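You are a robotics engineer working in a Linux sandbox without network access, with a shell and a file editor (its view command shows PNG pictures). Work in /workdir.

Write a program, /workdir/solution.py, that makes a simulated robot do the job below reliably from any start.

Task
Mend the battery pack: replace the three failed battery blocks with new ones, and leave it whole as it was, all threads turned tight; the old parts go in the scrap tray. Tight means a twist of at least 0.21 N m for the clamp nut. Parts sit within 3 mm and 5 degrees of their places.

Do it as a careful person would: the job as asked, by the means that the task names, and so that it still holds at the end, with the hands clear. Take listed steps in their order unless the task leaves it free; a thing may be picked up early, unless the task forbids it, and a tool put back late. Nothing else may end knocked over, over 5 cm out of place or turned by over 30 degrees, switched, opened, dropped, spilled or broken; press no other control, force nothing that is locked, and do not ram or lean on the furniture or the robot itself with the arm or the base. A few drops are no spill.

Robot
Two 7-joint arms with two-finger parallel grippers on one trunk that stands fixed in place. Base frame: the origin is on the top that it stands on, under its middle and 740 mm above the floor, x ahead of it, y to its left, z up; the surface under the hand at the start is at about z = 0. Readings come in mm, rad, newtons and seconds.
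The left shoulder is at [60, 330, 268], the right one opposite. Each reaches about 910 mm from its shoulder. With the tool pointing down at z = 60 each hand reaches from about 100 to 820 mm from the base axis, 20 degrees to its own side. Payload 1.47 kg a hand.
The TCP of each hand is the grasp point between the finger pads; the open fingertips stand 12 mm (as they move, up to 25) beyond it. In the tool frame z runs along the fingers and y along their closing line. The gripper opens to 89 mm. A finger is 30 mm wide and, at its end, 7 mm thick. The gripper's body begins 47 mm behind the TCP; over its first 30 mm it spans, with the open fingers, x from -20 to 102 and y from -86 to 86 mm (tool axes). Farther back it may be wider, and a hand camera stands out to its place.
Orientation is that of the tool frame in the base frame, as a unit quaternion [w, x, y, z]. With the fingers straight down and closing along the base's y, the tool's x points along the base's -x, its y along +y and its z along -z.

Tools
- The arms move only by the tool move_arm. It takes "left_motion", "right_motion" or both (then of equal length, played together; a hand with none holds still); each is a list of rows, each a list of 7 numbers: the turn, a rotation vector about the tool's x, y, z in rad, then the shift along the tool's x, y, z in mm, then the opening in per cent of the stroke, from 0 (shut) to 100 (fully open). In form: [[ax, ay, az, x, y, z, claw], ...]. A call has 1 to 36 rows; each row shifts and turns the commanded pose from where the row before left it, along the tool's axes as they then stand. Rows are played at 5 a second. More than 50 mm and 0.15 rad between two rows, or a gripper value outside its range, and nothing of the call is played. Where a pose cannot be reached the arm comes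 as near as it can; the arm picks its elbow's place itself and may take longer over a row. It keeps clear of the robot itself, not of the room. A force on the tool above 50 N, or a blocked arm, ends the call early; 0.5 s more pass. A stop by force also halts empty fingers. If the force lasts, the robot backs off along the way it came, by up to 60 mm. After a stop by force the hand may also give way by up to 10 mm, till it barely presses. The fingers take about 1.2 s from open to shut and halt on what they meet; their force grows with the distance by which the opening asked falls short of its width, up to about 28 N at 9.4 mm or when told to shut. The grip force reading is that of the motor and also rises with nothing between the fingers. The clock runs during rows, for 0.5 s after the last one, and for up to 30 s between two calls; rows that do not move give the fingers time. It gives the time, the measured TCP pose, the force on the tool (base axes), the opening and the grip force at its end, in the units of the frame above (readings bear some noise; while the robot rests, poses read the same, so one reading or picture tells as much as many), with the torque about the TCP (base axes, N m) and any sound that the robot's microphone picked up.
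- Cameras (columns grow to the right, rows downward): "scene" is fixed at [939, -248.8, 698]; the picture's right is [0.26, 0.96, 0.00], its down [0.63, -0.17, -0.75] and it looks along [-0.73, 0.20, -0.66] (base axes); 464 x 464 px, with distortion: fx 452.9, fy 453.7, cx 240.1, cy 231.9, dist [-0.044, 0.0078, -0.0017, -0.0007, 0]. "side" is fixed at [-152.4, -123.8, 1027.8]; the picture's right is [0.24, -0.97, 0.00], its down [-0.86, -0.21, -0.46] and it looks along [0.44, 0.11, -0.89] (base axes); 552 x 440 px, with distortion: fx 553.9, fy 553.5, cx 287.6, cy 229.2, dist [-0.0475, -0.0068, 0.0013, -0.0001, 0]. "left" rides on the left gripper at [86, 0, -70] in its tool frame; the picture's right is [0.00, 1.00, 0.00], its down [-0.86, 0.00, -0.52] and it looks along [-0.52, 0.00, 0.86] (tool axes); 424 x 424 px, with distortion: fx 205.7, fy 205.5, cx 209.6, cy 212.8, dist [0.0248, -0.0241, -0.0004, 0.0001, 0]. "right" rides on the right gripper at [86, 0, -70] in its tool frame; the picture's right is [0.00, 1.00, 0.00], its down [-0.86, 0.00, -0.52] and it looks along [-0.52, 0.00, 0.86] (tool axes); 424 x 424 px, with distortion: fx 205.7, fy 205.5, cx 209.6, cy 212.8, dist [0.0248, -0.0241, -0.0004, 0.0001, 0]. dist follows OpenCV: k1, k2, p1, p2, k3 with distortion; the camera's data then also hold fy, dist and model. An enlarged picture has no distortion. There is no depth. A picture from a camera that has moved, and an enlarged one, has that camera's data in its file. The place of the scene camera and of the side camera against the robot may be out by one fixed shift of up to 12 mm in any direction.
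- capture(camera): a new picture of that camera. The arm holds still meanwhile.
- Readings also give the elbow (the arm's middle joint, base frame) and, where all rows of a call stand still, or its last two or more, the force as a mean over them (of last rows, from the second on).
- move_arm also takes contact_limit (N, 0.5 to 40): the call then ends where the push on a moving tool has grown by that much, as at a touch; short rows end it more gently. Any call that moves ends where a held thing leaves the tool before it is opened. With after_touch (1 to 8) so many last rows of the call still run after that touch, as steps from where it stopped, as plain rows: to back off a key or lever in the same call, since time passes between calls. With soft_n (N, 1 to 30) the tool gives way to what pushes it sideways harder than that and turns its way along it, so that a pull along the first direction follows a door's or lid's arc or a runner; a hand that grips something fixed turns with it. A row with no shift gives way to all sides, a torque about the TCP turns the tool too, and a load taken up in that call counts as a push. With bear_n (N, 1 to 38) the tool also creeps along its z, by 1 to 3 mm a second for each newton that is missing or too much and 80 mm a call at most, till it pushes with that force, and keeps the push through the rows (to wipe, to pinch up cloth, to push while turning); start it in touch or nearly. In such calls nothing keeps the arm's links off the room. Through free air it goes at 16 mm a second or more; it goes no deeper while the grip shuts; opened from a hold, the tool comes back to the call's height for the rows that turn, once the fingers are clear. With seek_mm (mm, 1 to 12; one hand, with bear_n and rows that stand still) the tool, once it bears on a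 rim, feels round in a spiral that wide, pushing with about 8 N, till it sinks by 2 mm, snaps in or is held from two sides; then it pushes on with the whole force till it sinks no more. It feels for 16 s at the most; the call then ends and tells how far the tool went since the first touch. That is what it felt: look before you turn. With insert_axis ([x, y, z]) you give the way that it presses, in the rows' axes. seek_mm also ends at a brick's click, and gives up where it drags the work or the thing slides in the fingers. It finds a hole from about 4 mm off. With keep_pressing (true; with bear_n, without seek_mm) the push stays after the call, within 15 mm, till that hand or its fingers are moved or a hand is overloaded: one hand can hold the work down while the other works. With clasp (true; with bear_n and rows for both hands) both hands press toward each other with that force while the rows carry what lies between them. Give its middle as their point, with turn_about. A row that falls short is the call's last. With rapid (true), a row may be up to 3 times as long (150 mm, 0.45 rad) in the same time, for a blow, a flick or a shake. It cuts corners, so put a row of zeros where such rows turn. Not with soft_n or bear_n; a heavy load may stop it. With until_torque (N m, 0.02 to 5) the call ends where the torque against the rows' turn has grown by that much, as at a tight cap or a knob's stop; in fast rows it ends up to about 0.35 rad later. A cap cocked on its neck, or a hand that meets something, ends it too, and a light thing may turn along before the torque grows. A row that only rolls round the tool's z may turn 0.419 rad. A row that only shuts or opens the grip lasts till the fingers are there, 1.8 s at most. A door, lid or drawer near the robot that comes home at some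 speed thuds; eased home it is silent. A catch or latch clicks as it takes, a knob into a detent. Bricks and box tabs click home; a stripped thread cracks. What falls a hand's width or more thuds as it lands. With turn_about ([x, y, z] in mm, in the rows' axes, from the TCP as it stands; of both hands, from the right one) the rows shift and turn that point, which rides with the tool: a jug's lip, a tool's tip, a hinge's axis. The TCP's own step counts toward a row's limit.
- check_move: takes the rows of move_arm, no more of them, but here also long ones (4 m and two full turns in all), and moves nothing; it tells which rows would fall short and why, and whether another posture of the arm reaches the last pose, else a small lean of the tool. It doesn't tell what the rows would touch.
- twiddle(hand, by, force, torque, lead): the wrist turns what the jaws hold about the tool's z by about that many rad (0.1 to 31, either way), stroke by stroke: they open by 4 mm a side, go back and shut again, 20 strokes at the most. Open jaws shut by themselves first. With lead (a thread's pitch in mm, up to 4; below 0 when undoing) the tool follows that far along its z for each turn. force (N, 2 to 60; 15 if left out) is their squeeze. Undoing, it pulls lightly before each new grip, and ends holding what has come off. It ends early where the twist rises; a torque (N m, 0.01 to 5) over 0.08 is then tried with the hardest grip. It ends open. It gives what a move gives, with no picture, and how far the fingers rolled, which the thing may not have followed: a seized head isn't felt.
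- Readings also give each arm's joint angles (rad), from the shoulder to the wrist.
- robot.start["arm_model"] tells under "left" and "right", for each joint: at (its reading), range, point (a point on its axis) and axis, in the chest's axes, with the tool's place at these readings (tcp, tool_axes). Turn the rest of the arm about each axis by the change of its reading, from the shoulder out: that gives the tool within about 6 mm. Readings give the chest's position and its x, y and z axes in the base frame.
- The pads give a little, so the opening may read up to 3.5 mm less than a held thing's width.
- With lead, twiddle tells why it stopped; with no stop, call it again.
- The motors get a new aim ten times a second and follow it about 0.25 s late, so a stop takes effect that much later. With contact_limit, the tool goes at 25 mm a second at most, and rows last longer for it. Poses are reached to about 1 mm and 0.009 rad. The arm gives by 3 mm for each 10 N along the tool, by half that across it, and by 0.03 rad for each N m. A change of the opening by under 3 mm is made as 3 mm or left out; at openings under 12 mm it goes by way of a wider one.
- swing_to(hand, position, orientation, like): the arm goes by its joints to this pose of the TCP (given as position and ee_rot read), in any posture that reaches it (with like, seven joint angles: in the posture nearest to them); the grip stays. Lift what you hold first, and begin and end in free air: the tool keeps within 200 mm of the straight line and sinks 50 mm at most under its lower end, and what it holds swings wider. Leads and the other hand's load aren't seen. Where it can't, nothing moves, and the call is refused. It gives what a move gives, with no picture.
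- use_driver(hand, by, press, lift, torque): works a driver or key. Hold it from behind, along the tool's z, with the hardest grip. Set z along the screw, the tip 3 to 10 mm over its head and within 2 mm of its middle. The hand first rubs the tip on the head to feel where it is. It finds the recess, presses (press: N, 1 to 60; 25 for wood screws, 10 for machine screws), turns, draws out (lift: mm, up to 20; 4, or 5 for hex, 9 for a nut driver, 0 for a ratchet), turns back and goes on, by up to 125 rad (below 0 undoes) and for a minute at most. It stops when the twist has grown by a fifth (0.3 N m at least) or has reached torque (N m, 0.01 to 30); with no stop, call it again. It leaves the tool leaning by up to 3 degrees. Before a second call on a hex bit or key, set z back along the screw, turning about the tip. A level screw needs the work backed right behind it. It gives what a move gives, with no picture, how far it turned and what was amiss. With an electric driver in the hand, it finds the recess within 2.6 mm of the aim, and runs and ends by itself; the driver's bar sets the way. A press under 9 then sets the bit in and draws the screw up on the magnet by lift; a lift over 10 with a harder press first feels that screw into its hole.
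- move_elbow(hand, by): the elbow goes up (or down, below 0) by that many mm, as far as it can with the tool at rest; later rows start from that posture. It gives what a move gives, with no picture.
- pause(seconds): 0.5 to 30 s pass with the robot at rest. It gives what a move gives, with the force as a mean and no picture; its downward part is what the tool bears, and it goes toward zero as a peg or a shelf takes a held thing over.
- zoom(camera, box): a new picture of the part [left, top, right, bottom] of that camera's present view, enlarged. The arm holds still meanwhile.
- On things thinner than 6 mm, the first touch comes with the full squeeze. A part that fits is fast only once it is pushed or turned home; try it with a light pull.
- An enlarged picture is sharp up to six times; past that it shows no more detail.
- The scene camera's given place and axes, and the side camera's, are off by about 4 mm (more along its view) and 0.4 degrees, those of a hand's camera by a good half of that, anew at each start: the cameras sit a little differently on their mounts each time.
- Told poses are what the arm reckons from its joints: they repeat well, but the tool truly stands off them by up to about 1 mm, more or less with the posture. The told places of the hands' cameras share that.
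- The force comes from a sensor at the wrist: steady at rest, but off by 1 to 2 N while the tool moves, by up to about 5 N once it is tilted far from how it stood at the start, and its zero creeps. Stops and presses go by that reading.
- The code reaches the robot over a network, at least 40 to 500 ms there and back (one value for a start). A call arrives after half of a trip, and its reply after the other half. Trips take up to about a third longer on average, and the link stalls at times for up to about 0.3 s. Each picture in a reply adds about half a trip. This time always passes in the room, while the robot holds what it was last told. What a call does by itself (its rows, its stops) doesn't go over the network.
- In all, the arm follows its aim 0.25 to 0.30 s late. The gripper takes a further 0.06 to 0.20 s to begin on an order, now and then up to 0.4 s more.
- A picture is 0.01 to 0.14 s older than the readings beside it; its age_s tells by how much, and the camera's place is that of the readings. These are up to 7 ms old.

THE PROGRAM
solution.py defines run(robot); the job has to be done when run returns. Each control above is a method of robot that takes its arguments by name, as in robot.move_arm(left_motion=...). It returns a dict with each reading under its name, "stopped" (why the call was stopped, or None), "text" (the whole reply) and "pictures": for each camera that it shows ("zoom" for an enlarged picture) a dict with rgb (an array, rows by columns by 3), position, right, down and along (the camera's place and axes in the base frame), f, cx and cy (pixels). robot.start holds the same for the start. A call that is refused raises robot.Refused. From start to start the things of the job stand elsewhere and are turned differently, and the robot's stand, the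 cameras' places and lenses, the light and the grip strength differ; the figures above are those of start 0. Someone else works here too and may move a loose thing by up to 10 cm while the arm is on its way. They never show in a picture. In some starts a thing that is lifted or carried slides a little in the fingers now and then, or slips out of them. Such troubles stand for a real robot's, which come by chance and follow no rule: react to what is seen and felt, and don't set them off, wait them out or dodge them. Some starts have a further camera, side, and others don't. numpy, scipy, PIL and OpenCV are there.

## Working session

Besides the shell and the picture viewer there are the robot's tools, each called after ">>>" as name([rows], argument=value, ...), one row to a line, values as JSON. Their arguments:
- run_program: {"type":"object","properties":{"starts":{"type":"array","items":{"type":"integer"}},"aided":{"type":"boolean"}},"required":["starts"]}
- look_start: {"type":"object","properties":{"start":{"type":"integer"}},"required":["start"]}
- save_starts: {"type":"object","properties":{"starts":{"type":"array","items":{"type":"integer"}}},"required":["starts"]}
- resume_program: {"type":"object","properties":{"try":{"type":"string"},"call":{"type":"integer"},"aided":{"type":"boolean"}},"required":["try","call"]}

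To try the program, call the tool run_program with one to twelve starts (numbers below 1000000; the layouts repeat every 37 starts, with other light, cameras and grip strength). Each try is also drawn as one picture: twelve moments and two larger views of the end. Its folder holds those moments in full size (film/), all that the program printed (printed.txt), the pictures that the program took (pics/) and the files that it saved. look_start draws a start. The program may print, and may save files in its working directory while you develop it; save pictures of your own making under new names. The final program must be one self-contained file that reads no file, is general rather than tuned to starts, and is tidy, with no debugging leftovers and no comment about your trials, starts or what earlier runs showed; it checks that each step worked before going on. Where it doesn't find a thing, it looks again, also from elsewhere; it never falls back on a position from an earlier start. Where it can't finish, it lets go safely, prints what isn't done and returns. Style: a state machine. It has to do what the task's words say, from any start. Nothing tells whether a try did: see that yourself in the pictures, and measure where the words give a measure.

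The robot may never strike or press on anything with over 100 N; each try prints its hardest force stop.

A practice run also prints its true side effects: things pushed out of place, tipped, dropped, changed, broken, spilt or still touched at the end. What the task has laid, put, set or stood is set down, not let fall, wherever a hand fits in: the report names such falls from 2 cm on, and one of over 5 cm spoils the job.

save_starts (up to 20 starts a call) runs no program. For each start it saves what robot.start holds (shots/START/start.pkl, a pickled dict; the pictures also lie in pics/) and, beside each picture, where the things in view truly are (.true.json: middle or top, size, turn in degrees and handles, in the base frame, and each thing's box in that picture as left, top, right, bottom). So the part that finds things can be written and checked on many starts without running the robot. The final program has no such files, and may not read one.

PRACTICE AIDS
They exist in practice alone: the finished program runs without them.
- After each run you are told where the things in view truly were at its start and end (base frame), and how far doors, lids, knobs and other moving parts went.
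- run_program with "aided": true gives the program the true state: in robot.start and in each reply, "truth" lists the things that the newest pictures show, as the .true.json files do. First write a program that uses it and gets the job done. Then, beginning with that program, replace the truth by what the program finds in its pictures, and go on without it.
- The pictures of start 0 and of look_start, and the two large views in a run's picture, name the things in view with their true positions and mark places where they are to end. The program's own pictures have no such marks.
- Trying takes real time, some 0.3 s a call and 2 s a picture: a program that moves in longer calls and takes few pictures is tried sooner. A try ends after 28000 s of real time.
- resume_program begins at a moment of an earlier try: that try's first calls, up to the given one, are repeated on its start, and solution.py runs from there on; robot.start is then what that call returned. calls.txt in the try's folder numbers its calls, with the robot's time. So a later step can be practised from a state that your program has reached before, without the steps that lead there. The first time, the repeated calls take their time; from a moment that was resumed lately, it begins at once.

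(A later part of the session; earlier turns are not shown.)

View /workdir/runs/049_start36/film.png

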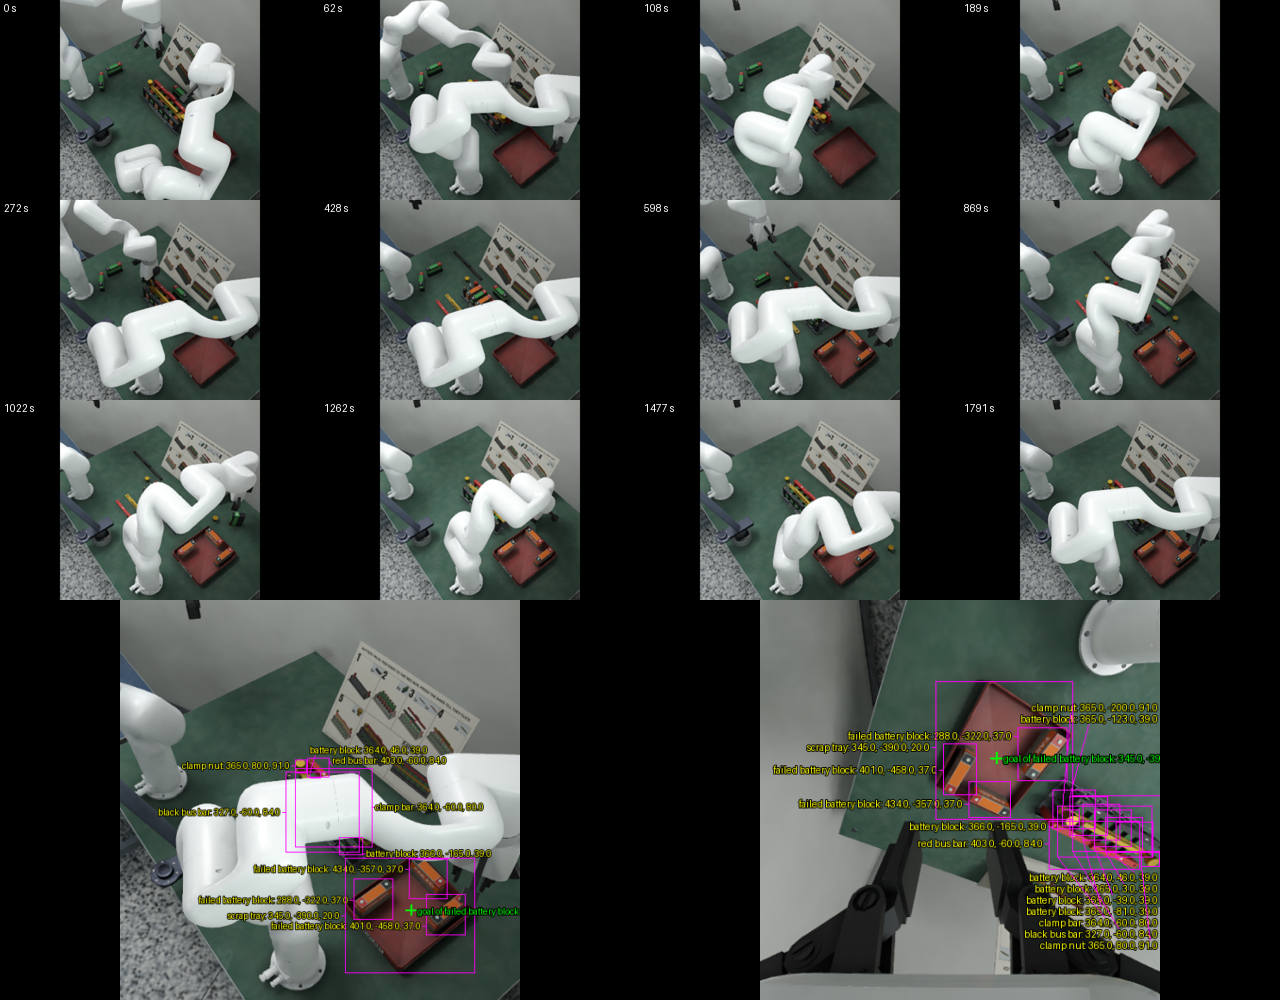

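View /workdir/runs/049_start264/film.png

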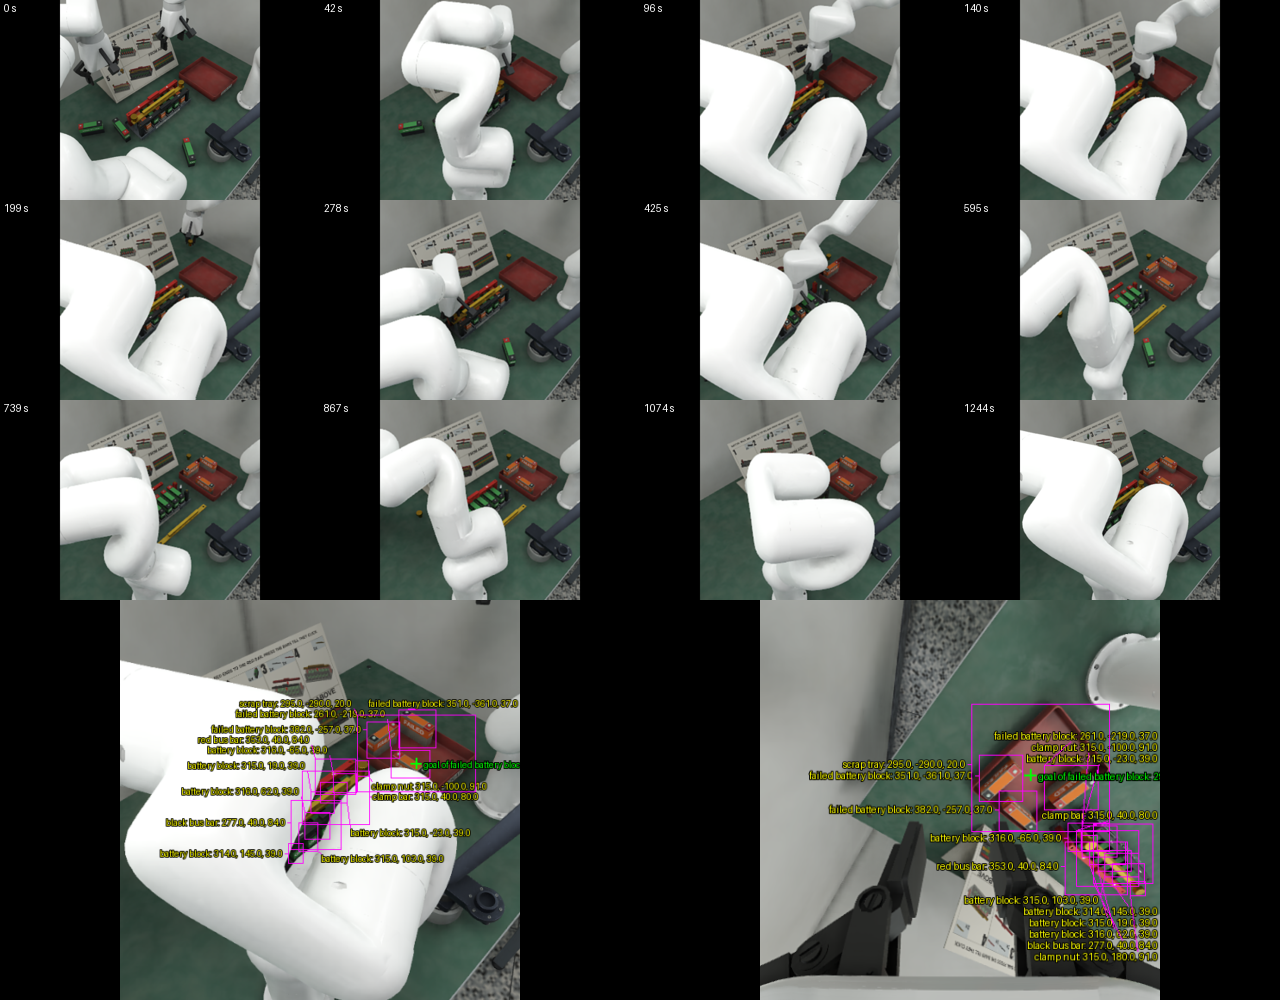

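```bash
cd /workdir && cat src/g_job.py
```

```text
# ---------------------------------------------------------------- the job

class State(Enum):
    SURVEY = auto()
    CALIBRATE = auto()
    READ_BLOCKS = auto()
    MAKE_ROOM = auto()
    UNDO_NUT = auto()
    LIFT_BAR = auto()
    SCRAP_BLOCK = auto()
    FIT_BLOCK = auto()
    FIT_BAR = auto()
    PRESS_BAR = auto()
    START_NUT = auto()
    TIGHTEN_NUT = auto()
    PUT_ASIDE = auto()
    SEARCH = auto()
    CLEAR_AWAY = auto()
    RECOVER = auto()
    FINISH = auto()


class Job(Hands):
    """The state machine. Each state is a method of the same name; what comes next follows from where the parts are."""

    STATES, SETBACKS = 200, 25      # at the most
    VIEWPOINTS = ((240, 200, 36), (430, 330, 200), (400, 150, 120), (300, 480, 290))   # x, y to the own side, winding

    def __init__(self, robot):
        pack, self.tray = Part('pack', PACK, np.eye(4)), Part('scrap tray', TRAY)
        self.nuts = [Part('clamp nut', NUT, pose(0, y, NUT_SEAT)) for y in (-STUD, STUD)]
        self.clamp = Part('clamp bar', CLAMP_BAR, CLAMP_SEAT)
        self.bus_bars = [Part('red bus bar', RED_BAR, RED_SEAT), Part('black bus bar', BLACK_BAR, BLACK_SEAT)]
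        self.blocks = [Part('block', NEW_BLOCK, pose(0, y, FLOOR)) for y in SLOTS]
        self.spares = [Part('new block', NEW_BLOCK) for _ in range(3)]
        self.failed, self.setbacks = [], 0
        self.parts = [pack, self.tray, *self.blocks, *self.spares, self.clamp, *self.bus_bars, *self.nuts]
        super().__init__(robot, pack, self.parts)

    def steps(self):
        """The steps of the job that are still to come, in their order, each with what it works on."""
        if any(part.pose is None for part in self.parts):
            yield State.SURVEY, self.pack
        yield from ((State.CALIBRATE, arm) for arm in self.arms if arm.pack is None)
        if not self.failed:
            yield State.READ_BLOCKS, self.pack
        if any(nut.arm is None for nut in self.nuts):
            yield State.MAKE_ROOM, self.pack
        spares = [block for block in self.spares if block.place != 'pack']
        if spares:
            yield from ((State.UNDO_NUT, nut) for nut in self.nuts if nut.place == 'pack')
            yield from ((State.LIFT_BAR, bar) for bar in (self.clamp, *self.bus_bars) if bar.place == 'pack')
        yield from ((State.SCRAP_BLOCK, block) for block in self.failed if block.place != 'tray')
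        yield from ((State.FIT_BLOCK, block) for block in spares)
        yield from ((State.FIT_BAR, bar) for bar in (*self.bus_bars, self.clamp) if bar.place != 'pack')
        yield from ((State.PRESS_BAR, bar) for bar in self.bus_bars if bar.place == 'pack' and not bar.fast)
        yield from ((State.START_NUT, nut) for nut in self.nuts if nut.place != 'pack')
        yield from ((State.TIGHTEN_NUT, nut) for nut in self.nuts if not nut.fast)

    def heed_pops(self):
        """Once a bus bar is heard to come off its pins, neither counts as fast."""
        for arm in self.arms:
            for bar in self.bus_bars if arm.popped else ():
                bar.fast = False
            arm.popped = False

    def next_state(self):
        """A full hand, a lost part and one that lies in the way come before the next step."""
        self.heed_pops()
        state, subject = next(self.steps(), (State.FINISH, None))
        if self.arm.load is not None:
            return State.PUT_ASIDE, self.arm.load
        for part in self.parts:
            if part.lost and state is not State.SURVEY:
                return State.SEARCH, part
        for part in self.parts:
            if part.place == 'astray' and part is not subject:
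                return State.SCRAP_BLOCK if part in self.failed else State.CLEAR_AWAY, part
        return state, subject

    def run(self, refused):
        state, subject = self.next_state()
        for _ in range(self.STATES):
            if state is State.FINISH or self.setbacks > self.SETBACKS:
                break
            try:
                getattr(self, state.name.lower())(subject)
                state, subject = self.next_state()
            except (Trouble, refused) as trouble:
                print(f'{state.name}: {trouble}')
                self.setbacks += 1
                state, subject = State.RECOVER, trouble
        self.finish(refused)

    # -- looking

    def overview(self, x, y, winding):
        views = []
        for self.arm in self.arms:
            if self.arm.load is None:
                self.arm.opening = STROKE
                self.travel(self.arm.upright(x, self.arm.sign * y, 380, winding))
                views.append(self.look(None))
        return views

    def find(self, views, parts, place, centre, half):
        """Places parts of one kind where the views show such a thing standing that is not yet known."""
        model, missing = parts[0].model, [part for part in parts if part.pose is None]
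        hits = detect(views, model, centre, half, 2.5 if model.width else 4.0, len(parts) + 6) if missing else ()
        for score, T in hits:
            if missing and score > 0.55 and gap(apply(T, model.skin[:400, :3]), self.bench.things()).min() > -4:
                part = missing.pop(0)
                part.place, part.pose, part.lost = place, T, False
        return not missing

    def survey(self, _):
        """Looks over the table with both hands, from more and more sides, until every part is found."""
        views = self.overview(*self.VIEWPOINTS[0])
        for viewpoint in self.VIEWPOINTS[1:]:
            views += self.overview(*viewpoint)
            if self.pack.pose is None and self.find(views, [self.pack], 'pack', (350, 0), (220, 330)):
                for part in self.bench.contents(self.pack):
                    part.pose, part.lost = self.pack.pose @ part.home, False
            if self.pack.pose is not None and all([self.find(views, [self.tray], 'tray', (340, 0), (320, 630)),
                                                   self.find(views, self.spares, 'table', (340, 0), (320, 630))]):
                return self.bench.chart(views, self.pack.pose)
        raise Trouble('not everything is to be seen')

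    def calibrate(self, arm):
        """Finds the pack as an arm reckons it, from fine marks seen with the wrist all round.

        Before the work has begun, that also gives the error in the mount of the arm's camera.
        """
        self.use(arm)
        arm.opening, gauge = STROKE, gauge_model(*(bar.place == 'pack' for bar in self.bus_bars))
        if not self.failed:
            arm.mount, T = np.eye(4), self.pack.pose
            self.travel(arm.upright(*T[:2, 3], 290, 40))
            views = [arm.look(apply(T, patch(0, 0, PIN_TOP, 120, 360)))]
            T = detect(views, PACK, T[:2, 3], (24, 24), 3)[0][1]
            T, arm.mount, _ = fit(views, gauge, T, (5, 5, 0.01, 0.01, 0.01, 2), (6, 3, 1.5), MOUNT)
            self.bench.shift(self.pack, levelled(T, 0))
        T, views = self.pack.pose, []
        for k, (winding, height) in enumerate(product((40, 130, 220, 310), (190, 140))):
            end = 100 if (k + 1) // 2 % 2 else -100
            self.approach(arm.upright(*apply(T, (0, end, height)), winding))
            views.append(self.look(apply(T, patch(0, 1.1 * end, PIN_TOP, 96, 84))))
        T, mount, quality = fit(views, gauge, T, (5, 5, 0.01, 0.15, 0.15, 2), (8, 5, 3, 1.5, 1), MOUNT)
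        if quality < 0.6:
            self.pack.lost = True
            raise Trouble(f'the pack is not seen well by the {arm.side} camera')
        if not self.failed:
            arm.mount = arm.mount @ mount
        arm.pack = levelled(T @ pose(z=PIN_TOP), 0)
        self.use(arm)

    def read_blocks(self, _):
        """Tells the failed blocks by their orange labels, which show between the bars."""
        arm, views = self.arm, []
        poses = np.array([block.pose for block in self.blocks])
        for winding in (310, 220, 130, 40):
            self.travel(arm.upright(*arm.pack[:2, 3], 260, winding))
            views.append(self.look(apply(arm.pack, PACK.corners)))
            orange, green = (np.divide(*weigh(views, skin[skin[:, 6] == MATERIALS.index(label)], poses, False))
                             for skin, label in ((FAILED_BLOCK.skin, 'orange'), (NEW_BLOCK.skin, 'green')))
            if (orange > green).sum() == len(self.spares) and abs(orange - green).min() > 0.25:
                self.failed = [block for block, failed in zip(self.blocks, orange > green) if failed]
                for block, spare in zip(self.failed, self.spares):
                    block.name, block.model, spare.home = 'failed block', FAILED_BLOCK, block.home
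                return
        raise Trouble('the failed blocks cannot be told')

    def search(self, part):
        """Looks for a part round where it was, then over the whole table, and at last closely from all sides."""
        holder, before = part in (self.pack, self.tray), self.pack.pose
        if part.place == 'pack' and not holder:
            self.search(self.pack)
            part.lost = alike(before, self.pack.pose, 2, 1)
            if not part.lost:
                return
        aboard = self.bench.contents(part)
        model = joined([(other.model, inv(part.pose) @ other.pose) for other in aboard]) if holder else part.model
        centre, turn = apply(part.pose, model.centre)[:2], 13 * self.setbacks
        for other in aboard:
            other.lost = True
        for arm in self.arms if part is self.pack else ():
            arm.pack = None

        def look_round(centre, *viewpoint):
            self.use(self.arm if self.arm.load else self.nearest(pose(*centre)))
            self.arm.opening = 0 if self.arm.load else STROKE
            return self.orbit(centre, *viewpoint, turn)

        views = look_round(centre, 300, 0, None)
        T = seek(views, model, centre, (50, 120, 250), holder)
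        for viewpoint in self.VIEWPOINTS:
            if T is None:
                views += self.overview(*viewpoint)
                T = seek(views, model, (330, 0), [(330, 600)], holder)
        if T is not None:
            centre = apply(T, model.centre)[:2]
            self.check_others(views, (model, T))
            views = look_round(centre, 210, 50, apply(T, model.centre + (model.corners - model.centre) * 1.4))
            T = seek(views, model, centre, [model.half.max() + 20], holder)
        if T is None:
            raise Trouble(f'the {part.name} is nowhere to be seen')
        if (holder or model.period == 180) and T[:3, 0] @ part.pose[:3, 0] < 0:
            T = T @ pose(yaw=180)
        if not holder:
            T = lay_flat(views, model, T, self.floor_under(apply(T, model.centre)))
        fitted, _, quality = fit(views, model, T, STANDING if holder else LYING)
        T = fitted if quality > GOOD_FIT and tilt(T) < 45 else T
        for other in aboard:
            other.lost = False
        if holder:
            self.bench.shift(part, levelled(T, 0))
        else:
            self.settle(part, T)

    def check_others(self, views, found):
        """Counts loose parts as lost that the views do not show where they were."""
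        for part in self.parts:
            if part.place in ('table', 'astray') and not part.lost:
                seen = weigh(views, part.model.skin, part.pose[None])[1][0] * 300 ** 2 > part.model.half[:2].prod()
                hidden = gap(apply(part.pose, part.model.corners), [found]).min() < 20
                part.lost = seen and not hidden and likeness(views, part.model, part.pose)[0] < 0.22

    def floor_under(self, point):
        for holder, floor in ((self.pack, FLOOR), (self.tray, TRAY_FLOOR)):
            if (abs(apply(inv(holder.pose), point)) < holder.model.half)[:2].all():
                return floor
        return 0

    def in_tray(self, part):
        body = apply(inv(self.tray.pose) @ part.pose, part.model.skin[:, :3])
        return (abs(body[:, :2]) < TRAY.half[:2]).all() and body[:, 2].min() < 12

    def settle(self, part, T):
        """Takes note of where a part was found."""
        part.pose, seat = T, self.pack.pose @ part.home
        in_tray = self.in_tray(part)
        if part in self.nuts:
            seat[2, 3] = np.clip(T[2, 3], NUT_SEAT, NUT_START)
        if (part.place == 'pack' or part in self.failed) and tilt(T) < 5 and alike(T, seat, 3, 360):
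            part.place, part.pose = 'pack', seat
        elif in_tray and part in self.failed and not part.fell:
            part.place = 'tray'
        elif tilt(T) < 8 and T[2, 3] < 3.5 and not in_tray and gap(T[None, :3, 3], [(PACK, self.pack.pose)])[0] > 0:
            part.place, part.pose = 'table', levelled(T, 0)
        else:
            part.place = 'astray'

    # -- taking apart

    def make_room(self, _):
        """Chooses an arm and a spot on the table for each part that has to come off, the long ones first."""
        for part in (self.clamp, *self.bus_bars, *self.nuts):
            arms = [self.nearest(part.pose)] if part.model is NUT else self.arms
            choices = [(*best, arm) for arm, grip in product(arms, part.model.usual_grips[:2])
                       if arm.takes(part.pose @ grip.pose) or part.model is NUT
                       for best in islice(self.bench.free_spots(arm, part, np.eye(4), grip.pose), 1)]
            if not choices:
                raise Trouble(f'there is no room for the {part.name}')
            _, part.spot, part.arm = min(choices, key=lambda choice: choice[0])

    @staticmethod
    def righting(part):
        """Prices a grip by how near it brings a part to standing, and an arm by whether it knows the part's seat."""
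        return lambda arm, grip: 120 * grip.rests[0][0] + 15 * (part.arm not in (None, arm))

    def undo_nut(self, nut):
        arm = nut.arm
        nut.fast = False
        if not self.reach_for(nut, [arm], lambda _, grip: 1000 * grip.cost):
            return
        for _ in range(16):
            self.regrip(nut, -1)
            self.turn(nut, -arm.room(-1))
            if nut.pose[2, 3] > NUT_START - THREAD and not self.on_thread():
                break
        else:
            raise Trouble('the clamp nut does not come off')
        arm.load, arm.held, nut.place = nut, inv(arm.grip.pose), 'hand'
        nut.pose = arm.pose @ arm.held
        self.rise()

    def lift_bar(self, bar):
        arm = bar.arm
        if self.reach_for(bar, [arm], lambda _, grip: 1000 * grip.cost):
            self.squeeze(bar)
            arm.hold(bar, bar.pose)
            arm.play(arm.line(raised(arm.aim, 16), 4))
            self.rise()

    def clear_away(self, part):
        self.pick(part, self.arms, self.righting(part))

    def put_aside(self, part):
        """Lays the load on the table, as near to standing as the grip allows, where it can be taken again."""
        arm = self.arm

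        def promising(steps, spot):
            ways = self.bench.grasps(part, spot, [arm], self.righting(part))
            return steps % 1 or any(grip.cost == 0 or grip.rests[0][0] < steps for _, grip, _ in islice(ways, 1))

        def spots():
            for choosy, (steps, rest) in product((True, False), arm.grip.rests):
                free = (spot for _, spot in self.bench.free_spots(arm, part, rest, inv(arm.held)))
                yield from (spot for spot in islice(free, 40) if not choosy or promising(steps, spot))

        spot = self.bring_over(spots())
        part.spot = None
        self.set_down(spot, 'table')

    def scrap_block(self, block):
        """Sets a block down in the tray. One that fell into it is set down anew, unless no hand gets to it."""
        if block.tries > 2 and self.in_tray(block):
            block.place = 'tray'
            return
        arm = self.nearest(self.tray.pose)
        if not self.pick(block, self.arms, lambda other, _: 300 * (other is not arm)) or self.arm is not arm:
            return
        for _ in range(3):
            before = self.tray.pose
            spot = self.bring_over(spot for _, rest in arm.grip.rests
                                   for _, spot in self.bench.free_spots(arm, block, rest, inv(arm.held), self.tray))
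            if not self.sight(self.tray, demand=FAIR_FIT):
                self.search(self.tray)
            if alike(before, self.tray.pose, 6, 3):
                break
        else:
            raise Trouble('the scrap tray does not stay put')
        self.set_down(spot, 'tray')
        if not self.sight(self.tray, demand=FAIR_FIT) or not alike(before, self.tray.pose, 12, 5):
            block.place, block.lost = 'astray', True

    # -- putting together

    def fetch(self, part):
        """Takes a part up; tells whether it is held so that it can go into its seat."""
        def suits(arm, grip):
            seat = arm.pack @ part.home
            return grip.cost == 0 and (arm is part.arm if part.model is NUT else arm.takes(seat @ grip.pose))

        def rank(arm, grip):
            return self.righting(part)(arm, grip) + 40 * (not suits(arm, grip))

        return self.pick(part, self.arms, rank) and suits(self.arm, self.arm.grip)

    def fit_block(self, block):
        if self.fetch(block):
            seat = self.arm.pack @ block.home
            self.insert(seat, POCKET, 4, prepare=self.see_load)
            self.let_go('pack', seat)
            self.rise()
            if not self.sight(block, demand=GOOD_FIT):
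                raise Trouble('the new block does not stand right in the pack')

    def fit_bar(self, bar):
        if self.fetch(bar):
            seat = self.arm.pack @ bar.home
            rim = (STUD_TOP if bar is self.clamp else PIN_TOP) - seat[2, 3]
            self.feel_load(seat, rim)
            self.insert(seat, rim, 4, lambda: bar is self.clamp or self.snaps())
            self.let_go('pack', seat)
            self.rise()
            bar.fast = bar is not self.clamp or self.touch(bar) < 3
            self.rise()
            if not bar.fast:
                bar.place, bar.lost = 'astray', True
                raise Trouble('the clamp bar does not lie flat')

    def press_bar(self, bar):
        """Presses a bus bar home again; if it stays high, it is looked for as one that lies astray."""
        self.use(bar.arm)
        self.touch(bar)
        self.snaps()
        self.rise()
        bar.fast = self.touch(bar) < 1.5
        self.rise()
        if not bar.fast:
            bar.place, bar.lost = 'astray', True
            raise Trouble(f'the {bar.name} is not home')

    def start_nut(self, nut):
        """Sets a nut on its stud and runs it down; the first one not so far that it would tip the clamp bar."""
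        def caught():
            nonlocal turned
            turned = arm.spin(raised(arm.aim, -0.5), (arm.pose @ arm.held)[:2, 3], arm.room(1), THREAD)[0]
            return self.on_thread()

        if not self.fetch(nut):
            return
        arm, turned = self.arm, 0
        stud = (arm.pack @ nut.home)[:2, 3]
        goal = arm.upright(*stud, 0, 180 + arm.sign * Arm.WRIST) @ arm.held
        self.insert(pose(*stud, NUT_START, heading(goal)), 0, SLIDE, caught)
        self.let_go('pack', pose(*stud, NUT_START - THREAD * turned / 360))
        while (angle := 360 * (nut.pose[2, 3] - NUT_SEAT - 0.3) / THREAD) > 30:
            self.regrip(nut, 1)
            if self.turn(nut, min(angle, arm.room(1)), until_torque=SNUG):
                break
        if all(other.place == 'pack' for other in self.nuts):
            self.wring(nut, SNUG)
        arm.set_fingers(NUT.width + 12)
        self.rise()

    def tighten_nut(self, nut):
        """Turns a nut well past the twist asked, or past enough of it if the fingers slip before."""
        if self.reach_for(nut, [nut.arm], lambda _, grip: 1000 * grip.cost):
            nut.fast = self.wring(nut, TIGHT) > ENOUGH
            self.arm.set_fingers(NUT.width + 12)
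            self.rise()
            if not nut.fast:
                raise Trouble('the clamp nut does not get tight')

    # -- setbacks and the end

    def recover(self, trouble):
        """Frees the working hand. Unless a part merely slipped out, the pack may have been pushed."""
        arm = self.arm
        arm.opening = arm.width + 3.5 if arm.load is None and arm.width > 6 and arm.opening == 0 else arm.opening
        arm.set_fingers(arm.opening)
        self.rise()
        if not isinstance(trouble, Slip) and arm.pack is not None and alike(arm.pose, arm.pack, 300, 360):
            self.arms[0].pack = self.arms[1].pack = None
        if isinstance(trouble, Blocked) or arm.contorted:
            self.unwind()

    def abandon(self):
        """Lowers the load until it meets something, and lets go."""
        self.arm.feel(raised(self.arm.aim, -self.arm.aim[2, 3]), 4)
        self.let_go('astray')

    def finish(self, refused):
        left = [f"{state.name.lower().replace('_', ' ')} ({part.name})" for state, part in self.steps()]
        for step in (lambda: self.arm.load and self.put_aside(self.arm.load), lambda: self.arm.load and self.abandon(),
                     lambda: self.recover(None), lambda: [self.park(arm) for arm in self.arms]):
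            try:
                step()
            except (Trouble, refused) as trouble:
                print(f'FINISH: {trouble}')
        print('Not done: ' + ', '.join(left) if left else 'The pack is mended.')


def run(robot):
    Job(robot).run(robot.Refused)
```

```bash
cd /workdir && cat src/f_hands.py
```

```text
# ---------------------------------------------------------------- handling

# How far each freedom of a pose may be off before a fit: x, y, z, roll, pitch, yaw.
STANDING, END_SEEN = (5, 5, 0.01, 0.01, 0.01, 4), (0.1, 5, 0.7, 0.01, 0.01, 2)
LYING, IN_HAND, MOUNT = (3, 3, 3, 3, 3, 3), (0.2, 0.5, 4, 0.1, 0.1, 0.5), (3, 3, 4, 0.3, 0.3, 0.3)
GOOD_FIT, FAIR_FIT = 0.45, 0.15
SNUG, ENOUGH, TIGHT = 0.15, 0.27, 0.36      # twists, in N m
# Shifts of a part along and across itself, and of its ends in a turn, that are tried when it does not go in.
NUDGES = sorted([*product((0, 1.1, -1.1, 2.2, -2.2), (0, 1.1, -1.1, 2.2, -2.2), [0]), (0, 0, 1.2), (0, 0, -1.2)],
                key=np.linalg.norm)


class Hands:
    """The skills that the steps of the job are made of. One arm works at a time; the other is parked."""

    def __init__(self, robot, pack, parts):
        self.pack = pack
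        self.arms = [Arm(robot, side) for side in ('left', 'right')]
        self.bench = Bench(parts, self.arms)

    # -- getting about

    def unwind(self):
        """Takes the working arm up, and back into the plain posture."""
        arm = self.arm
        with suppress(Blocked):
            arm.fly(arm.line(raised(arm.aim, max(600 - apply(arm.aim, WRIST_POINT)[2], 0))))
        arm.swing(self.bench.unwinding(arm))

    def route(self, target):
        """Poses to a target in free air, once the working arm is in a posture to set out from."""
        if self.arm.contorted and self.arm.load is None:
            self.unwind()
        self.arm.lift_elbow()
        return self.bench.route(self.arm, target)

    def travel(self, target):
        self.arm.fly(self.route(target))

    def approach(self, T):
        self.travel(self.bench.hover(self.arm, T))

    def rise(self):
        self.arm.fly(self.arm.line(self.bench.hover(self.arm, self.arm.aim), 12))

    def park(self, arm):
        """Takes an arm out of the other's way, to its own side."""
        for _ in range(2):
            if not arm.parked:
                self.arm = arm
                self.travel(arm.upright(330, arm.sign * 500, 380, np.clip(arm.winding(arm.aim), 60, 300)))
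                arm.lift_elbow()
                arm.parked = not arm.contorted

    def use(self, arm):
        self.park(self.arms[arm is self.arms[0]])
        self.arm = arm
        if arm.pack is not None:
            self.bench.shift(self.pack, arm.pack)

    def nearest(self, T):
        return min(self.arms, key=lambda arm: arm.span(T))

    def can_go(self, T, lift=0):
        """Whether the working arm gets to a pose, coming from above, and has height to spare there for a lift."""
        arm, above = self.arm, self.bench.hover(self.arm, T)
        route, top = self.route(above), raised(above, lift)
        return route is not None and arm.reaches(route + arm.line(top, start=above) + arm.line(T, 20, top))

    def first_reachable(self, choices):
        """The first of some (arm, tool pose, opening, choice) that can be reached; that arm is then the working one."""
        missed = []
        for arm, tool, opening, choice in choices:
            if len(missed) > 24:
                break
            if not any(other is arm and alike(T, tool, 70, 14) for other, T in missed):
                self.use(arm)
                arm.opening = opening
                if self.can_go(tool, 0 if arm.load else 65):
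                    return choice
                missed.append((arm, tool))
        return None

    def advance(self, target, slack, overshoot=0.0, rim=0.0):
        """Goes in to a pose from above, feeling its way; tells whether it came within slack mm of it.

        From the height of a rim on it goes slowly, and it pushes harder only once it is past that.
        """
        arm = self.arm
        way = (arm.back(target, 1) - target)[:3, 3]
        above, end = arm.back(target, (arm.aim - target)[:3, 3] @ way), arm.back(target, -overshoot)
        if not alike(arm.aim, above, 0.15, 0.1):
            arm.fly(arm.line(above))
        slow = arm.back(target, rim + 3) if rim else end
        arm.play(arm.line(slow, 8) + arm.line(end, 1.8, slow), contact_limit=4)
        if slack <= (arm.pose - target)[:3, 3] @ way < (rim - 4 if rim else np.inf):
            arm.feel(end, 9, 2 if rim else 8)
        return (arm.pose - target)[:3, 3] @ way < slack

    # -- looking

    def look(self, focus, *skip):
        return self.arm.look(focus).expect(self.bench.things(*skip), self.bench.top)

    def orbit(self, centre, height, aside, focus, turn):
        """Views from all round a place, as far as the arm gets there."""
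        arm, views = self.arm, []
        windings = np.array([30, 120, 210, 300]) + turn % 30
        for winding in windings[::-1 if arm.winding(arm.aim) > 180 else 1]:
            x, y = apply(arm.upright(*centre, 0, winding), (aside, 0, 0))[:2]
            offset = np.array([max(x, 210), y]) - arm.shoulder
            x, y = arm.shoulder + offset * np.clip(np.linalg.norm(offset), 270, 600) / np.linalg.norm(offset)
            tool = self.bench.hover(arm, arm.upright(x, y, height, winding))
            if self.can_go(tool):
                self.travel(tool)
                views.append(self.look(focus))
        return views

    def sight(self, part, spread=STANDING, demand=0.0):
        """Looks at a part where it is thought to be; tells whether it is there.

        Its pose is put right if it stands a little off, but in the pack it has to be in its seat.
        Where its outline does not fit well, but as well as demanded, its colours decide.
        """
        model, views = part.model, [self.look(apply(part.pose, part.model.corners * 1.1), part)]
        nearby = refine(views, model, np.array([part.pose] * 4), ((4, 600, 8, 8), (2, 2000, 8, 2)), True)[0]
        guesses = [(part.pose, (2, 1.5, 1))] * (part.place == 'pack') + [(part.pose, WIDE)]
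        guesses += [(nearby, WIDE)] * (spread is STANDING)
        best = 0.0
        for T, spans in guesses if part.place != 'astray' else ():
            T, _, quality = fit(views, model, T, spread, spans)
            if quality > GOOD_FIT:
                T = levelled(T, part.pose[2, 3])
                if part.place == 'pack':
                    part.lost = not alike(T, part.pose, 3, 360)
                elif not alike(T, part.pose, 1.2, 1):
                    self.bench.shift(part, T)
                return not part.lost
            best = max(best, quality * alike(T, part.pose, 6, 3))
        (here, area), (there, _) = (np.ravel(weigh(views, model.skin, T[None])) for T in (part.pose, nearby))
        part.lost = best < demand or likeness(views, model, part.pose)[0] < 0.5 or here + 0.06 * area < 0.78 * there
        return not part.lost

    def see_load(self):
        """Sees how far a block has slid down in the fingers."""
        arm, model = self.arm, self.arm.load.model
        views = [arm.look(apply(arm.pose @ arm.held, model.corners), at_load=True)]
        T, _, quality = max((fit(views, model, arm.pose @ pose(z=slide) @ arm.held, IN_HAND, (4, 2, 1, 1))
                             for slide in (0, 4, 8, 12)), key=lambda result: result[2])
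        if quality > GOOD_FIT:
            arm.held[2, 3] = (inv(arm.pose) @ T)[2, 3]

    def feel_load(self, seat, rim):
        """Lets a bar touch the posts of its seat beside its holes. That levels it and tells how far it has slid."""
        arm = self.arm
        tool = raised(seat, rim) @ pose(x=6.5) @ inv(arm.held)
        self.approach(tool)
        if not self.advance(tool, SLIDE, overshoot=4, rim=SLIDE) or (arm.pose - tool)[2, 3] < -2.5:
            raise Trouble(f'the {arm.load.name} does not meet its posts')
        arm.held = pose(z=(arm.pose - tool)[2, 3]) @ arm.held
        self.rise()

    # -- taking

    def close_in(self, part):
        """Brings the open fingers round a part, looking on the way; tells whether it stayed where it was."""
        grip, length = self.arm.grip, part.model.half[0]
        long = length > 100 and part.place != 'astray' and grip.cost == 0
        over_end = self.bench.hover(self.arm, part.pose @ grip.pose @ pose(x=length - 90))
        self.approach(over_end if long and self.can_go(over_end) else part.pose @ grip.pose)
        if not self.sight(part):
            return False
        if long:
            self.approach(part.pose @ grip.pose)
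        for way in (0,) if part.place == 'pack' or part.model.half[2] > 25 else (32, 0):
            if not self.advance(backed(part.pose @ grip.pose, way), 2.5):
                part.lost = part.place != 'pack'
                raise Trouble(f'the fingers do not get round the {part.name}')
            if part.place != 'pack' and not self.sight(part, END_SEEN if long else STANDING):
                self.rise()
                return False
        return True

    def reach_for(self, part, arms, rank):
        """Brings open fingers round a part. Where no grip fits, it is drawn into the open instead."""
        ways = self.bench.grasps(part, part.pose, arms, rank)
        grip = self.first_reachable((arm, part.pose @ grip.pose, opening, grip) for arm, grip, opening in ways)
        if grip is None:
            self.drag(part)
            return False
        self.arm.grip = grip
        try:
            return self.close_in(part)
        except Trouble:
            part.failures.append(grip)
            raise

    def squeeze(self, part):
        arm = self.arm
        arm.set_fingers(0)
        if abs(arm.width - arm.grip.width) > (4 if arm.grip.cost == 0 else 7):
            part.lost = part.place != 'pack'
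            part.failures.append(arm.grip)
            raise Trouble(f'the fingers did not close on the {part.name}')

    def pick(self, part, arms, rank):
        """Takes a part up; tells whether it has it. One that lies astray may be caught, so it is lifted gently."""
        part.tries += 1
        if not self.reach_for(part, arms, rank):
            return False
        arm, astray = self.arm, part.place == 'astray'
        self.squeeze(part)
        arm.hold(part, part.pose)
        before = arm.aim
        if astray and arm.feel(self.bench.hover(arm, before), 18):
            arm.feel(before, 10)
            self.let_go('astray')
            part.lost = True
            part.failures.append(arm.grip)
            raise Trouble(f'the {part.name} is caught')
        self.rise()
        part.tries, part.failures, part.drags = 0, [], []
        return True

    def drag(self, part):
        """Draws a part toward open room, with shut fingertips pressed on it; rather not along a line tried before."""
        if part.place == 'pack':
            raise Trouble(f'no hand gets to the {part.name}')
        things, skin, hand = self.bench.things(part), part.model.skin[:400], gripper_points(0)
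        points, middle = apply(part.pose, skin[:, :3]), apply(part.pose, part.model.centre)
        tops = points[skin[:, 3:6] @ part.pose[2, :3] > 0.7 * np.linalg.norm(skin[:, 3:6], axis=1)]
        tops = tops[np.argsort(np.linalg.norm((tops - middle)[:, :2], axis=1) - tops[:, 2])[:60:4]]
        ways = ring(0, 0, 0, 50)
        rooms = gap(points + np.multiply.outer((0.1, 0.3, 0.6, 1), ways)[:, :, None], things).min(-1)
        remote = np.linalg.norm((middle + ways)[:, :2] - (350, 0), axis=1)
        stale = sum((ways @ way / (way @ way)) ** 4 for way in part.drags)
        worth = np.minimum(rooms, 30).sum(0) + 20 * np.minimum(rooms.min(0), 0) - remote / 20 - 100 * stale

        def choices():
            for way, top, yaw, arm in product(ways[np.argsort(-worth)[:3]], tops, range(0, 360, 30), self.arms):
                tool = pose(*top, yaw) @ pose(z=fingertip(0)) @ DOWN
                end = pose(*way) @ tool
                if all(arm.takes(T) and clearance(T, hand, things) > 1.5 for T in (tool, end)):
                    yield arm, tool, 0, (tool, end)

        choice = self.first_reachable(choices())
        if choice is None:
            raise Trouble(f'no hand gets to the {part.name}')
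        arm, (tool, end) = self.arm, choice
        part.drags.append((end - tool)[:3, 3])
        self.approach(tool)
        part.lost = True
        if self.advance(tool, 6, overshoot=6):
            arm.bear(arm.line(raised(end, arm.aim[2, 3] - tool[2, 3]), 4), 7)
        self.rise()

    # -- placing

    def let_go(self, place, seat=None):
        """Opens the fingers as far as there is room. The part is taken to stand in a seat if one is given."""
        arm = self.arm
        part, tool = arm.unload(place), arm.aim
        if seat is not None:
            tool = pose(*(seat - part.pose)[:3, 3]) @ arm.pose
            part.pose = seat
        opening = best_opening(tool, arm.grip.width, self.bench.things())[1]
        sunk = 1.5 - apply(arm.aim, gripper_points(opening))[:, 2].min()
        arm.play(arm.line(raised(arm.aim, max(sunk, 0))))
        arm.set_fingers(opening)

    def topple(self):
        """Lets go of a bar that stands on an edge, and draws it over with the upper finger."""
        arm, way = self.arm, -self.arm.aim[:3, 2] * (1, 1, 0)
        arm.unload('astray')
        arm.opening, slid = arm.width + 3.5, pose(*16 * way / np.linalg.norm(way)) @ arm.aim
        arm.play(arm.line(slid, 2) + arm.line(raised(slid, 30), 6, slid))

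    def bring_over(self, spots):
        """Carries the load over the first of the spots that the arm gets to, and gives that spot."""
        arm = self.arm
        spot = self.first_reachable((arm, spot @ inv(arm.held), 0, spot) for spot in spots)
        if spot is None:
            raise Trouble(f'there is no room for the {arm.load.name}')
        self.approach(spot @ inv(arm.held))
        return spot

    def set_down(self, spot, place):
        """Lays the load on a spot that the hand is over. If it does not stand there as meant, it counts as lost."""
        arm, part = self.arm, self.arm.load
        if not self.advance(spot @ inv(arm.held), HANG, overshoot=6):
            self.bench.bare[np.linalg.norm(self.bench.floor - spot[:3, 3], axis=-1) < 40] = 0
            for other in self.bench.parts:
                near = other.place in ('table', 'tray', 'astray') and np.linalg.norm((other.pose - spot)[:2, 3]) < 250
                other.lost |= near
            raise Trouble(f'the {part.name} met something on its way down')
        if arm.grip.cost == 0:
            self.let_go(place, levelled(arm.pose @ arm.held, spot[2, 3]))
        elif part.model.nearest_rest(spot)[0] % 1:
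            self.topple()
        else:
            self.let_go('astray')
        self.rise()
        part.lost = part.place == 'astray' or not self.sight(part)

    def insert(self, goal, rim, slack, holds=lambda: True, prepare=lambda: None):
        """Brings the load down past a rim into its seat, trying round it until it goes in and holds."""
        arm = self.arm
        for along, across, turn in NUDGES:
            seat = goal @ pose(along, across, 0, np.degrees(turn / arm.load.model.half[0]))
            self.approach(seat @ inv(arm.held))
            prepare()
            if self.advance(seat @ inv(arm.held), slack, 5, rim) and holds():
                return
            self.rise()
        raise Trouble(f'the {arm.load.name} does not go into its place')

    def snaps(self):
        """Presses the load down, harder and harder; tells whether it snapped home."""
        for force in (30, 38):
            self.arm.bear([self.arm.aim] * 6, force)
            if self.arm.heard('snap'):
                return True
        return False

    def touch(self, bar):
        """Sets the shut fingertips on a bar in the pack; gives how much too high its top is."""
        arm, top = self.arm, raised(bar.pose, 2 * bar.model.half[2] + fingertip(0)) @ DOWN
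        tool = min((top, top @ pose(yaw=180)), key=lambda T: abs(arm.winding(T) - 180))
        arm.set_fingers(0)
        self.approach(tool)
        self.advance(tool, 2, overshoot=4)
        return (arm.pose - tool)[2, 3]

    # -- threads

    def regrip(self, nut, way):
        """Takes a fresh grip on a nut, with the wrist wound back for a turn clockwise (way 1) or back (way -1)."""
        arm, axis = self.arm, nut.pose[:2, 3]
        if arm.opening < NUT.width:
            arm.set_fingers(NUT.width + 9)
        arm.spin(pose(*axis, nut.pose[2, 3] + NUT.height, heading(arm.aim)) @ DOWN, axis, -way * max(arm.room(-way), 0))
        self.squeeze(nut)

    def turn(self, nut, angle, **options):
        """Turns the nut in the fingers clockwise; tells whether a limit among the options stopped it."""
        turned, stopped = self.arm.spin(self.arm.aim, nut.pose[:2, 3], angle, THREAD, **options)
        nut.pose = raised(nut.pose, -turned * THREAD / 360)
        return stopped

    def wring(self, nut, goal):
        """Turns a nut on in steps until it bears a twist at rest; gives the most that it bore."""
        arm, most = self.arm, 0.0
        for _ in range(140):
            if arm.opening > 0 or arm.room(1) < 0:
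                self.regrip(nut, 1)
            self.turn(nut, 15 if most < 0.13 else 4)
            most = max(most, arm.read('ft_torque')[2])
            if most > goal:
                break
        nut.pose = levelled(nut.pose, NUT_SEAT if most > SNUG else max(nut.pose[2, 3], NUT_SEAT))
        return most

    def on_thread(self):
        """Tries the nut in the fingers with a light pull; if it comes off, it stays lifted."""
        arm, before = self.arm, self.arm.aim
        if not arm.feel(raised(before, 6), 5, 1.5):
            return False
        arm.play([before])
        return True
```

```bash
cd /workdir && ls runs/049_start264/pics | grep png | wc -l; awk '$2>440 && $2<900' runs/049_start264/calls.txt | awk '{printf "%s:%s:%s  ", $1,$2,$4} END{print ""}' | fold -w 220; ls runs/049_start264/pics | grep png | tr '\n' ' ' | fold -w 220; cat dev/fv.py
```

```text
118
230:441.0:move_arm  231:441.1:zoom  232:441.3:zoom  233:446.1:check_move  234:449.8:move_arm  235:449.8:zoom  236:452.8:move_arm  237:454.0:move_arm  238:456.1:move_arm  239:457.3:move_elbow  240:457.4:check_move  241:45
8.7:move_elbow  242:461.6:move_arm  243:461.7:zoom  244:466.4:move_arm  245:467.4:move_arm  246:468.9:move_arm  247:468.9:zoom  248:469.1:capture  249:473.1:move_arm  250:474.2:move_elbow  251:474.3:check_move  252:479.2
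:move_arm  253:479.3:zoom  254:480.2:move_arm  255:482.5:move_arm  256:482.5:zoom  257:484.1:move_arm  258:486.3:move_arm  259:489.6:move_arm  260:489.7:zoom  261:495.6:move_arm  262:497.1:move_arm  263:498.7:move_arm  2
64:498.8:zoom  265:504.1:move_arm  266:505.3:move_elbow  267:505.9:check_move  268:514.5:move_arm  269:514.6:zoom  270:515.5:move_arm  271:522.7:move_arm  272:523.7:move_arm  273:524.5:move_arm  274:527.8:move_arm  275:5
34.3:move_arm  276:535.4:move_elbow  277:535.5:check_move  278:539.4:move_arm  279:539.4:capture  280:539.7:check_move  281:542.7:move_arm  282:542.8:capture  283:544.2:move_elbow  284:544.3:check_move  285:547.3:move_ar
m  286:547.4:capture  287:548.8:move_elbow  288:548.9:check_move  289:549.9:move_elbow  290:553.0:move_arm  291:553.0:capture  292:555.5:move_elbow  293:555.5:check_move  294:557.0:move_arm  295:557.0:zoom  296:557.2:che
ck_move  297:560.5:move_arm  298:560.6:zoom  299:560.8:check_move  300:563.8:move_arm  301:563.9:zoom  302:564.1:check_move  303:566.9:move_arm  304:567.0:zoom  305:568.9:move_elbow  306:569.0:check_move  307:572.2:move_
arm  308:572.2:capture  309:573.9:move_elbow  310:574.0:check_move  311:577.2:move_arm  312:577.3:capture  313:577.5:check_move  314:580.7:move_arm  315:580.8:capture  316:581.0:check_move  317:584.2:move_arm  318:584.3:
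capture  319:585.8:check_move  320:587.4:move_arm  321:587.5:zoom  322:587.7:check_move  323:590.7:move_arm  324:590.8:zoom  325:591.0:check_move  326:594.6:move_arm  327:594.6:zoom  328:594.9:check_move  329:597.9:move_
arm  330:597.9:capture  331:601.7:move_arm  332:602.8:move_elbow  333:603.3:check_move  334:609.5:move_arm  335:609.6:zoom  336:610.5:move_arm  337:617.7:move_arm  338:618.8:move_arm  339:619.6:move_arm  340:622.9:move_a
rm  341:624.3:move_elbow  342:630.8:move_arm  343:630.9:check_move  344:634.4:move_arm  345:634.4:capture  346:636.0:move_elbow  347:636.0:check_move  348:639.3:move_arm  349:639.3:capture  350:640.6:move_elbow  351:640.
7:check_move  352:644.0:move_arm  353:644.0:capture  354:645.5:move_elbow  355:645.5:check_move  356:648.8:move_arm  357:648.8:capture  358:651.3:move_elbow  359:651.3:check_move  360:652.8:move_arm  361:652.8:zoom  362:
653.0:check_move  363:656.3:move_arm  364:656.3:zoom  365:656.5:check_move  366:659.8:move_arm  367:659.8:zoom  368:660.1:check_move  369:663.1:move_arm  370:663.2:zoom  371:665.1:move_elbow  372:669.3:move_arm  373:670.
9:move_elbow  374:671.3:check_move  375:678.3:move_arm  376:678.3:zoom  377:679.2:move_arm  378:687.0:move_arm  379:687.1:zoom  380:688.4:move_arm  381:692.1:move_arm  382:694.6:move_arm  383:694.6:zoom  384:700.6:move_a
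rm  385:702.0:move_arm  386:703.5:move_arm  387:703.5:zoom  388:708.6:move_arm  389:708.7:check_move  390:713.0:move_arm  391:713.1:zoom  392:715.7:move_arm  393:715.8:zoom  394:717.3:move_arm  395:719.6:move_arm  396:72
1.2:move_elbow  397:726.8:move_arm  398:726.9:zoom  399:730.7:move_arm  400:732.6:move_arm  401:733.7:move_arm  402:733.7:zoom  403:734.6:move_arm  404:738.5:move_arm  405:740.4:move_arm  406:741.5:move_arm  407:741.6:zo
om  408:745.5:move_arm  409:747.4:move_arm  410:748.5:move_arm  411:748.5:zoom  412:752.4:move_arm  413:754.2:move_arm  414:755.4:move_arm  415:755.4:zoom  416:759.3:move_arm  417:761.2:move_arm  418:762.3:move_arm  419:
762.4:zoom  420:766.2:move_arm  421:768.1:move_arm  422:769.2:move_arm  423:769.3:zoom  424:773.0:move_arm  425:774.9:move_arm  426:776.0:move_arm  427:776.1:zoom  428:780.0:move_arm  429:781.9:move_arm  430:783.0:move_a
rm  431:783.1:zoom  432:786.9:move_arm  433:788.8:move_arm  434:789.9:move_arm  435:790.0:zoom  436:794.0:move_arm  437:795.9:move_arm  438:797.0:move_arm  439:797.1:zoom  440:801.1:move_arm  441:803.0:move_arm  442:804.
1:move_arm  443:804.2:zoom  444:808.0:move_arm  445:809.9:move_arm  446:811.0:move_arm  447:811.1:zoom  448:814.9:move_arm  449:816.8:move_arm  450:817.9:move_arm  451:818.0:zoom  452:821.9:move_arm  453:823.7:move_arm  
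454:824.8:move_arm  455:824.9:zoom  456:830.6:move_arm  457:832.0:move_arm  458:833.7:move_arm  459:833.8:zoom  460:834.1:check_move  461:834.3:check_move  462:837.5:move_arm  463:837.6:zoom  464:838.8:move_arm  465:841.
3:move_arm  466:841.3:capture  467:843.4:move_arm  468:843.4:capture  469:845.2:move_arm  470:847.5:move_arm  471:848.9:move_arm  472:852.4:move_arm  473:853.5:move_arm  474:854.6:move_arm  475:857.8:move_arm  476:859.6:
move_arm  477:861.3:move_arm  478:862.5:move_arm  479:863.4:move_arm  480:863.5:check_move  481:863.7:check_move  482:866.9:move_arm  483:866.9:zoom  484:868.3:move_arm  485:870.7:move_arm  486:870.8:capture  487:872.8:m
ove_arm  488:872.8:capture  489:874.3:move_arm  490:876.6:move_arm  491:880.3:move_arm  492:883.6:move_arm  493:884.7:move_arm  494:885.8:move_arm  495:888.3:move_arm  496:889.6:move_arm  497:890.7:move_arm  498:893.4:mo
ve_arm  499:895.2:move_arm  500:897.1:move_arm  501:898.7:move_arm  
000_left.png 000_right.png 000_scene.png 000_side.png 003_left.png 006_right.png 009_left.png 012_right.png 017_zoom.png 020_zoom.png 022_zoom.png 025_zoom.png 027_zoom.png 030_zoom.png 032_zoom.png 035_zoom.png 038_zoom
.png 044_zoom.png 047_zoom.png 049_zoom.png 052_zoom.png 054_zoom.png 057_zoom.png 059_zoom.png 062_zoom.png 064_zoom.png 067_zoom.png 071_zoom.png 127_zoom.png 133_zoom.png 189_zoom.png 193_left.png 205_left.png 210_lef
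t.png 223_left.png 227_left.png 239_left.png 243_zoom.png 251_zoom.png 256_zoom.png 257_zoom.png 260_zoom.png 267_zoom.png 271_zoom.png 272_zoom.png 276_zoom.png 284_zoom.png 288_zoom.png 289_right.png 295_zoom.png 298_z
oom.png 302_zoom.png 306_zoom.png 312_zoom.png 323_left.png 326_left.png 330_left.png 335_left.png 339_zoom.png 342_zoom.png 346_zoom.png 349_zoom.png 353_left.png 357_left.png 360_left.png 363_left.png 366_zoom.png 369_
zoom.png 373_zoom.png 376_left.png 381_zoom.png 392_left.png 396_left.png 400_left.png 404_left.png 408_zoom.png 411_zoom.png 414_zoom.png 417_zoom.png 424_zoom.png 427_zoom.png 431_zoom.png 436_zoom.png 440_zoom.png 442
_zoom.png 447_zoom.png 451_zoom.png 457_zoom.png 461_zoom.png 465_zoom.png 469_zoom.png 473_zoom.png 477_zoom.png 482_zoom.png 486_zoom.png 490_zoom.png 494_zoom.png 498_zoom.png 502_zoom.png 507_zoom.png 511_zoom.png 51
5_zoom.png 518_left.png 520_left.png 536_zoom.png 539_left.png 541_left.png 560_zoom.png 563_left.png 565_left.png 584_zoom.png 586_zoom.png 588_zoom.png 628_zoom.png 631_zoom.png 633_zoom.png 723_zoom.png 774_zoom.png """offline: reload views / fits of a run"""
import sys,pickle,glob
sys.path.insert(0,'/workdir'); sys.path.insert(0,'/workdir/dev')
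from viz import *
def view(run,n):
    d=pickle.load(open(f'/workdir/runs/{run}/v/{n:03d}.pkl','rb')); p=dict(d['pic']); p['rgb']=cv2.imdecode(p['png'],1)
    v=View(p,d['mount'],d['cover']); v.d=d; return v
def fits(run): return pickle.load(open(f'/workdir/runs/{run}/fits.pkl','rb'))
def show(v,model,T,s=2,span=1):
    im=draw(v,[],s); e=find_edges(v,v.camera,model,T,span)
    px=v.project(apply(T,e[:,:3]))[0]; size=np.linalg.norm(e[:,5:7],axis=1); miss=((px-e[:,3:5])*e[:,5:7]).sum(1)
    ok=(e[:,7]>0)&(abs(miss)<0.5+0.6*size)
    for p,o in zip(px,ok): cv2.circle(im,tuple((((p+0.5)*s-0.5)*16).astype(int)),20,(255,255,0) if o else (255,0,255),-1,cv2.LINE_AA,4)
    return im
if __name__=='__main__':
    ims=[];lab=[]
    for a in sys.argv[3:]:
        run,ns=a.split(':')
        for n in map(int,ns.split(',')):
            v=view(run,n); F=[f for f in fits(run) if f['views']==[n]]
            if F:
                f=F[0]; ims.append(show(v,globals()[f['model']],f['result'],float(sys.argv[2]))); lab.append(f"{run} v{n} q{f['q']:.2f}")
            else: ims.append(draw(v,[],float(sys.argv[2]))); lab.append(f'{run} v{n}')
    mont(ims,'/workdir/tmp/m.png',int(sys.argv[1]),1,lab)
def seen(run,ns):
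    vs=[view(run,n) for n in ns]
    return [v.expect([(globals()[m],T) for m,T in v.d['things']],v.d['table']) for v in vs]
```

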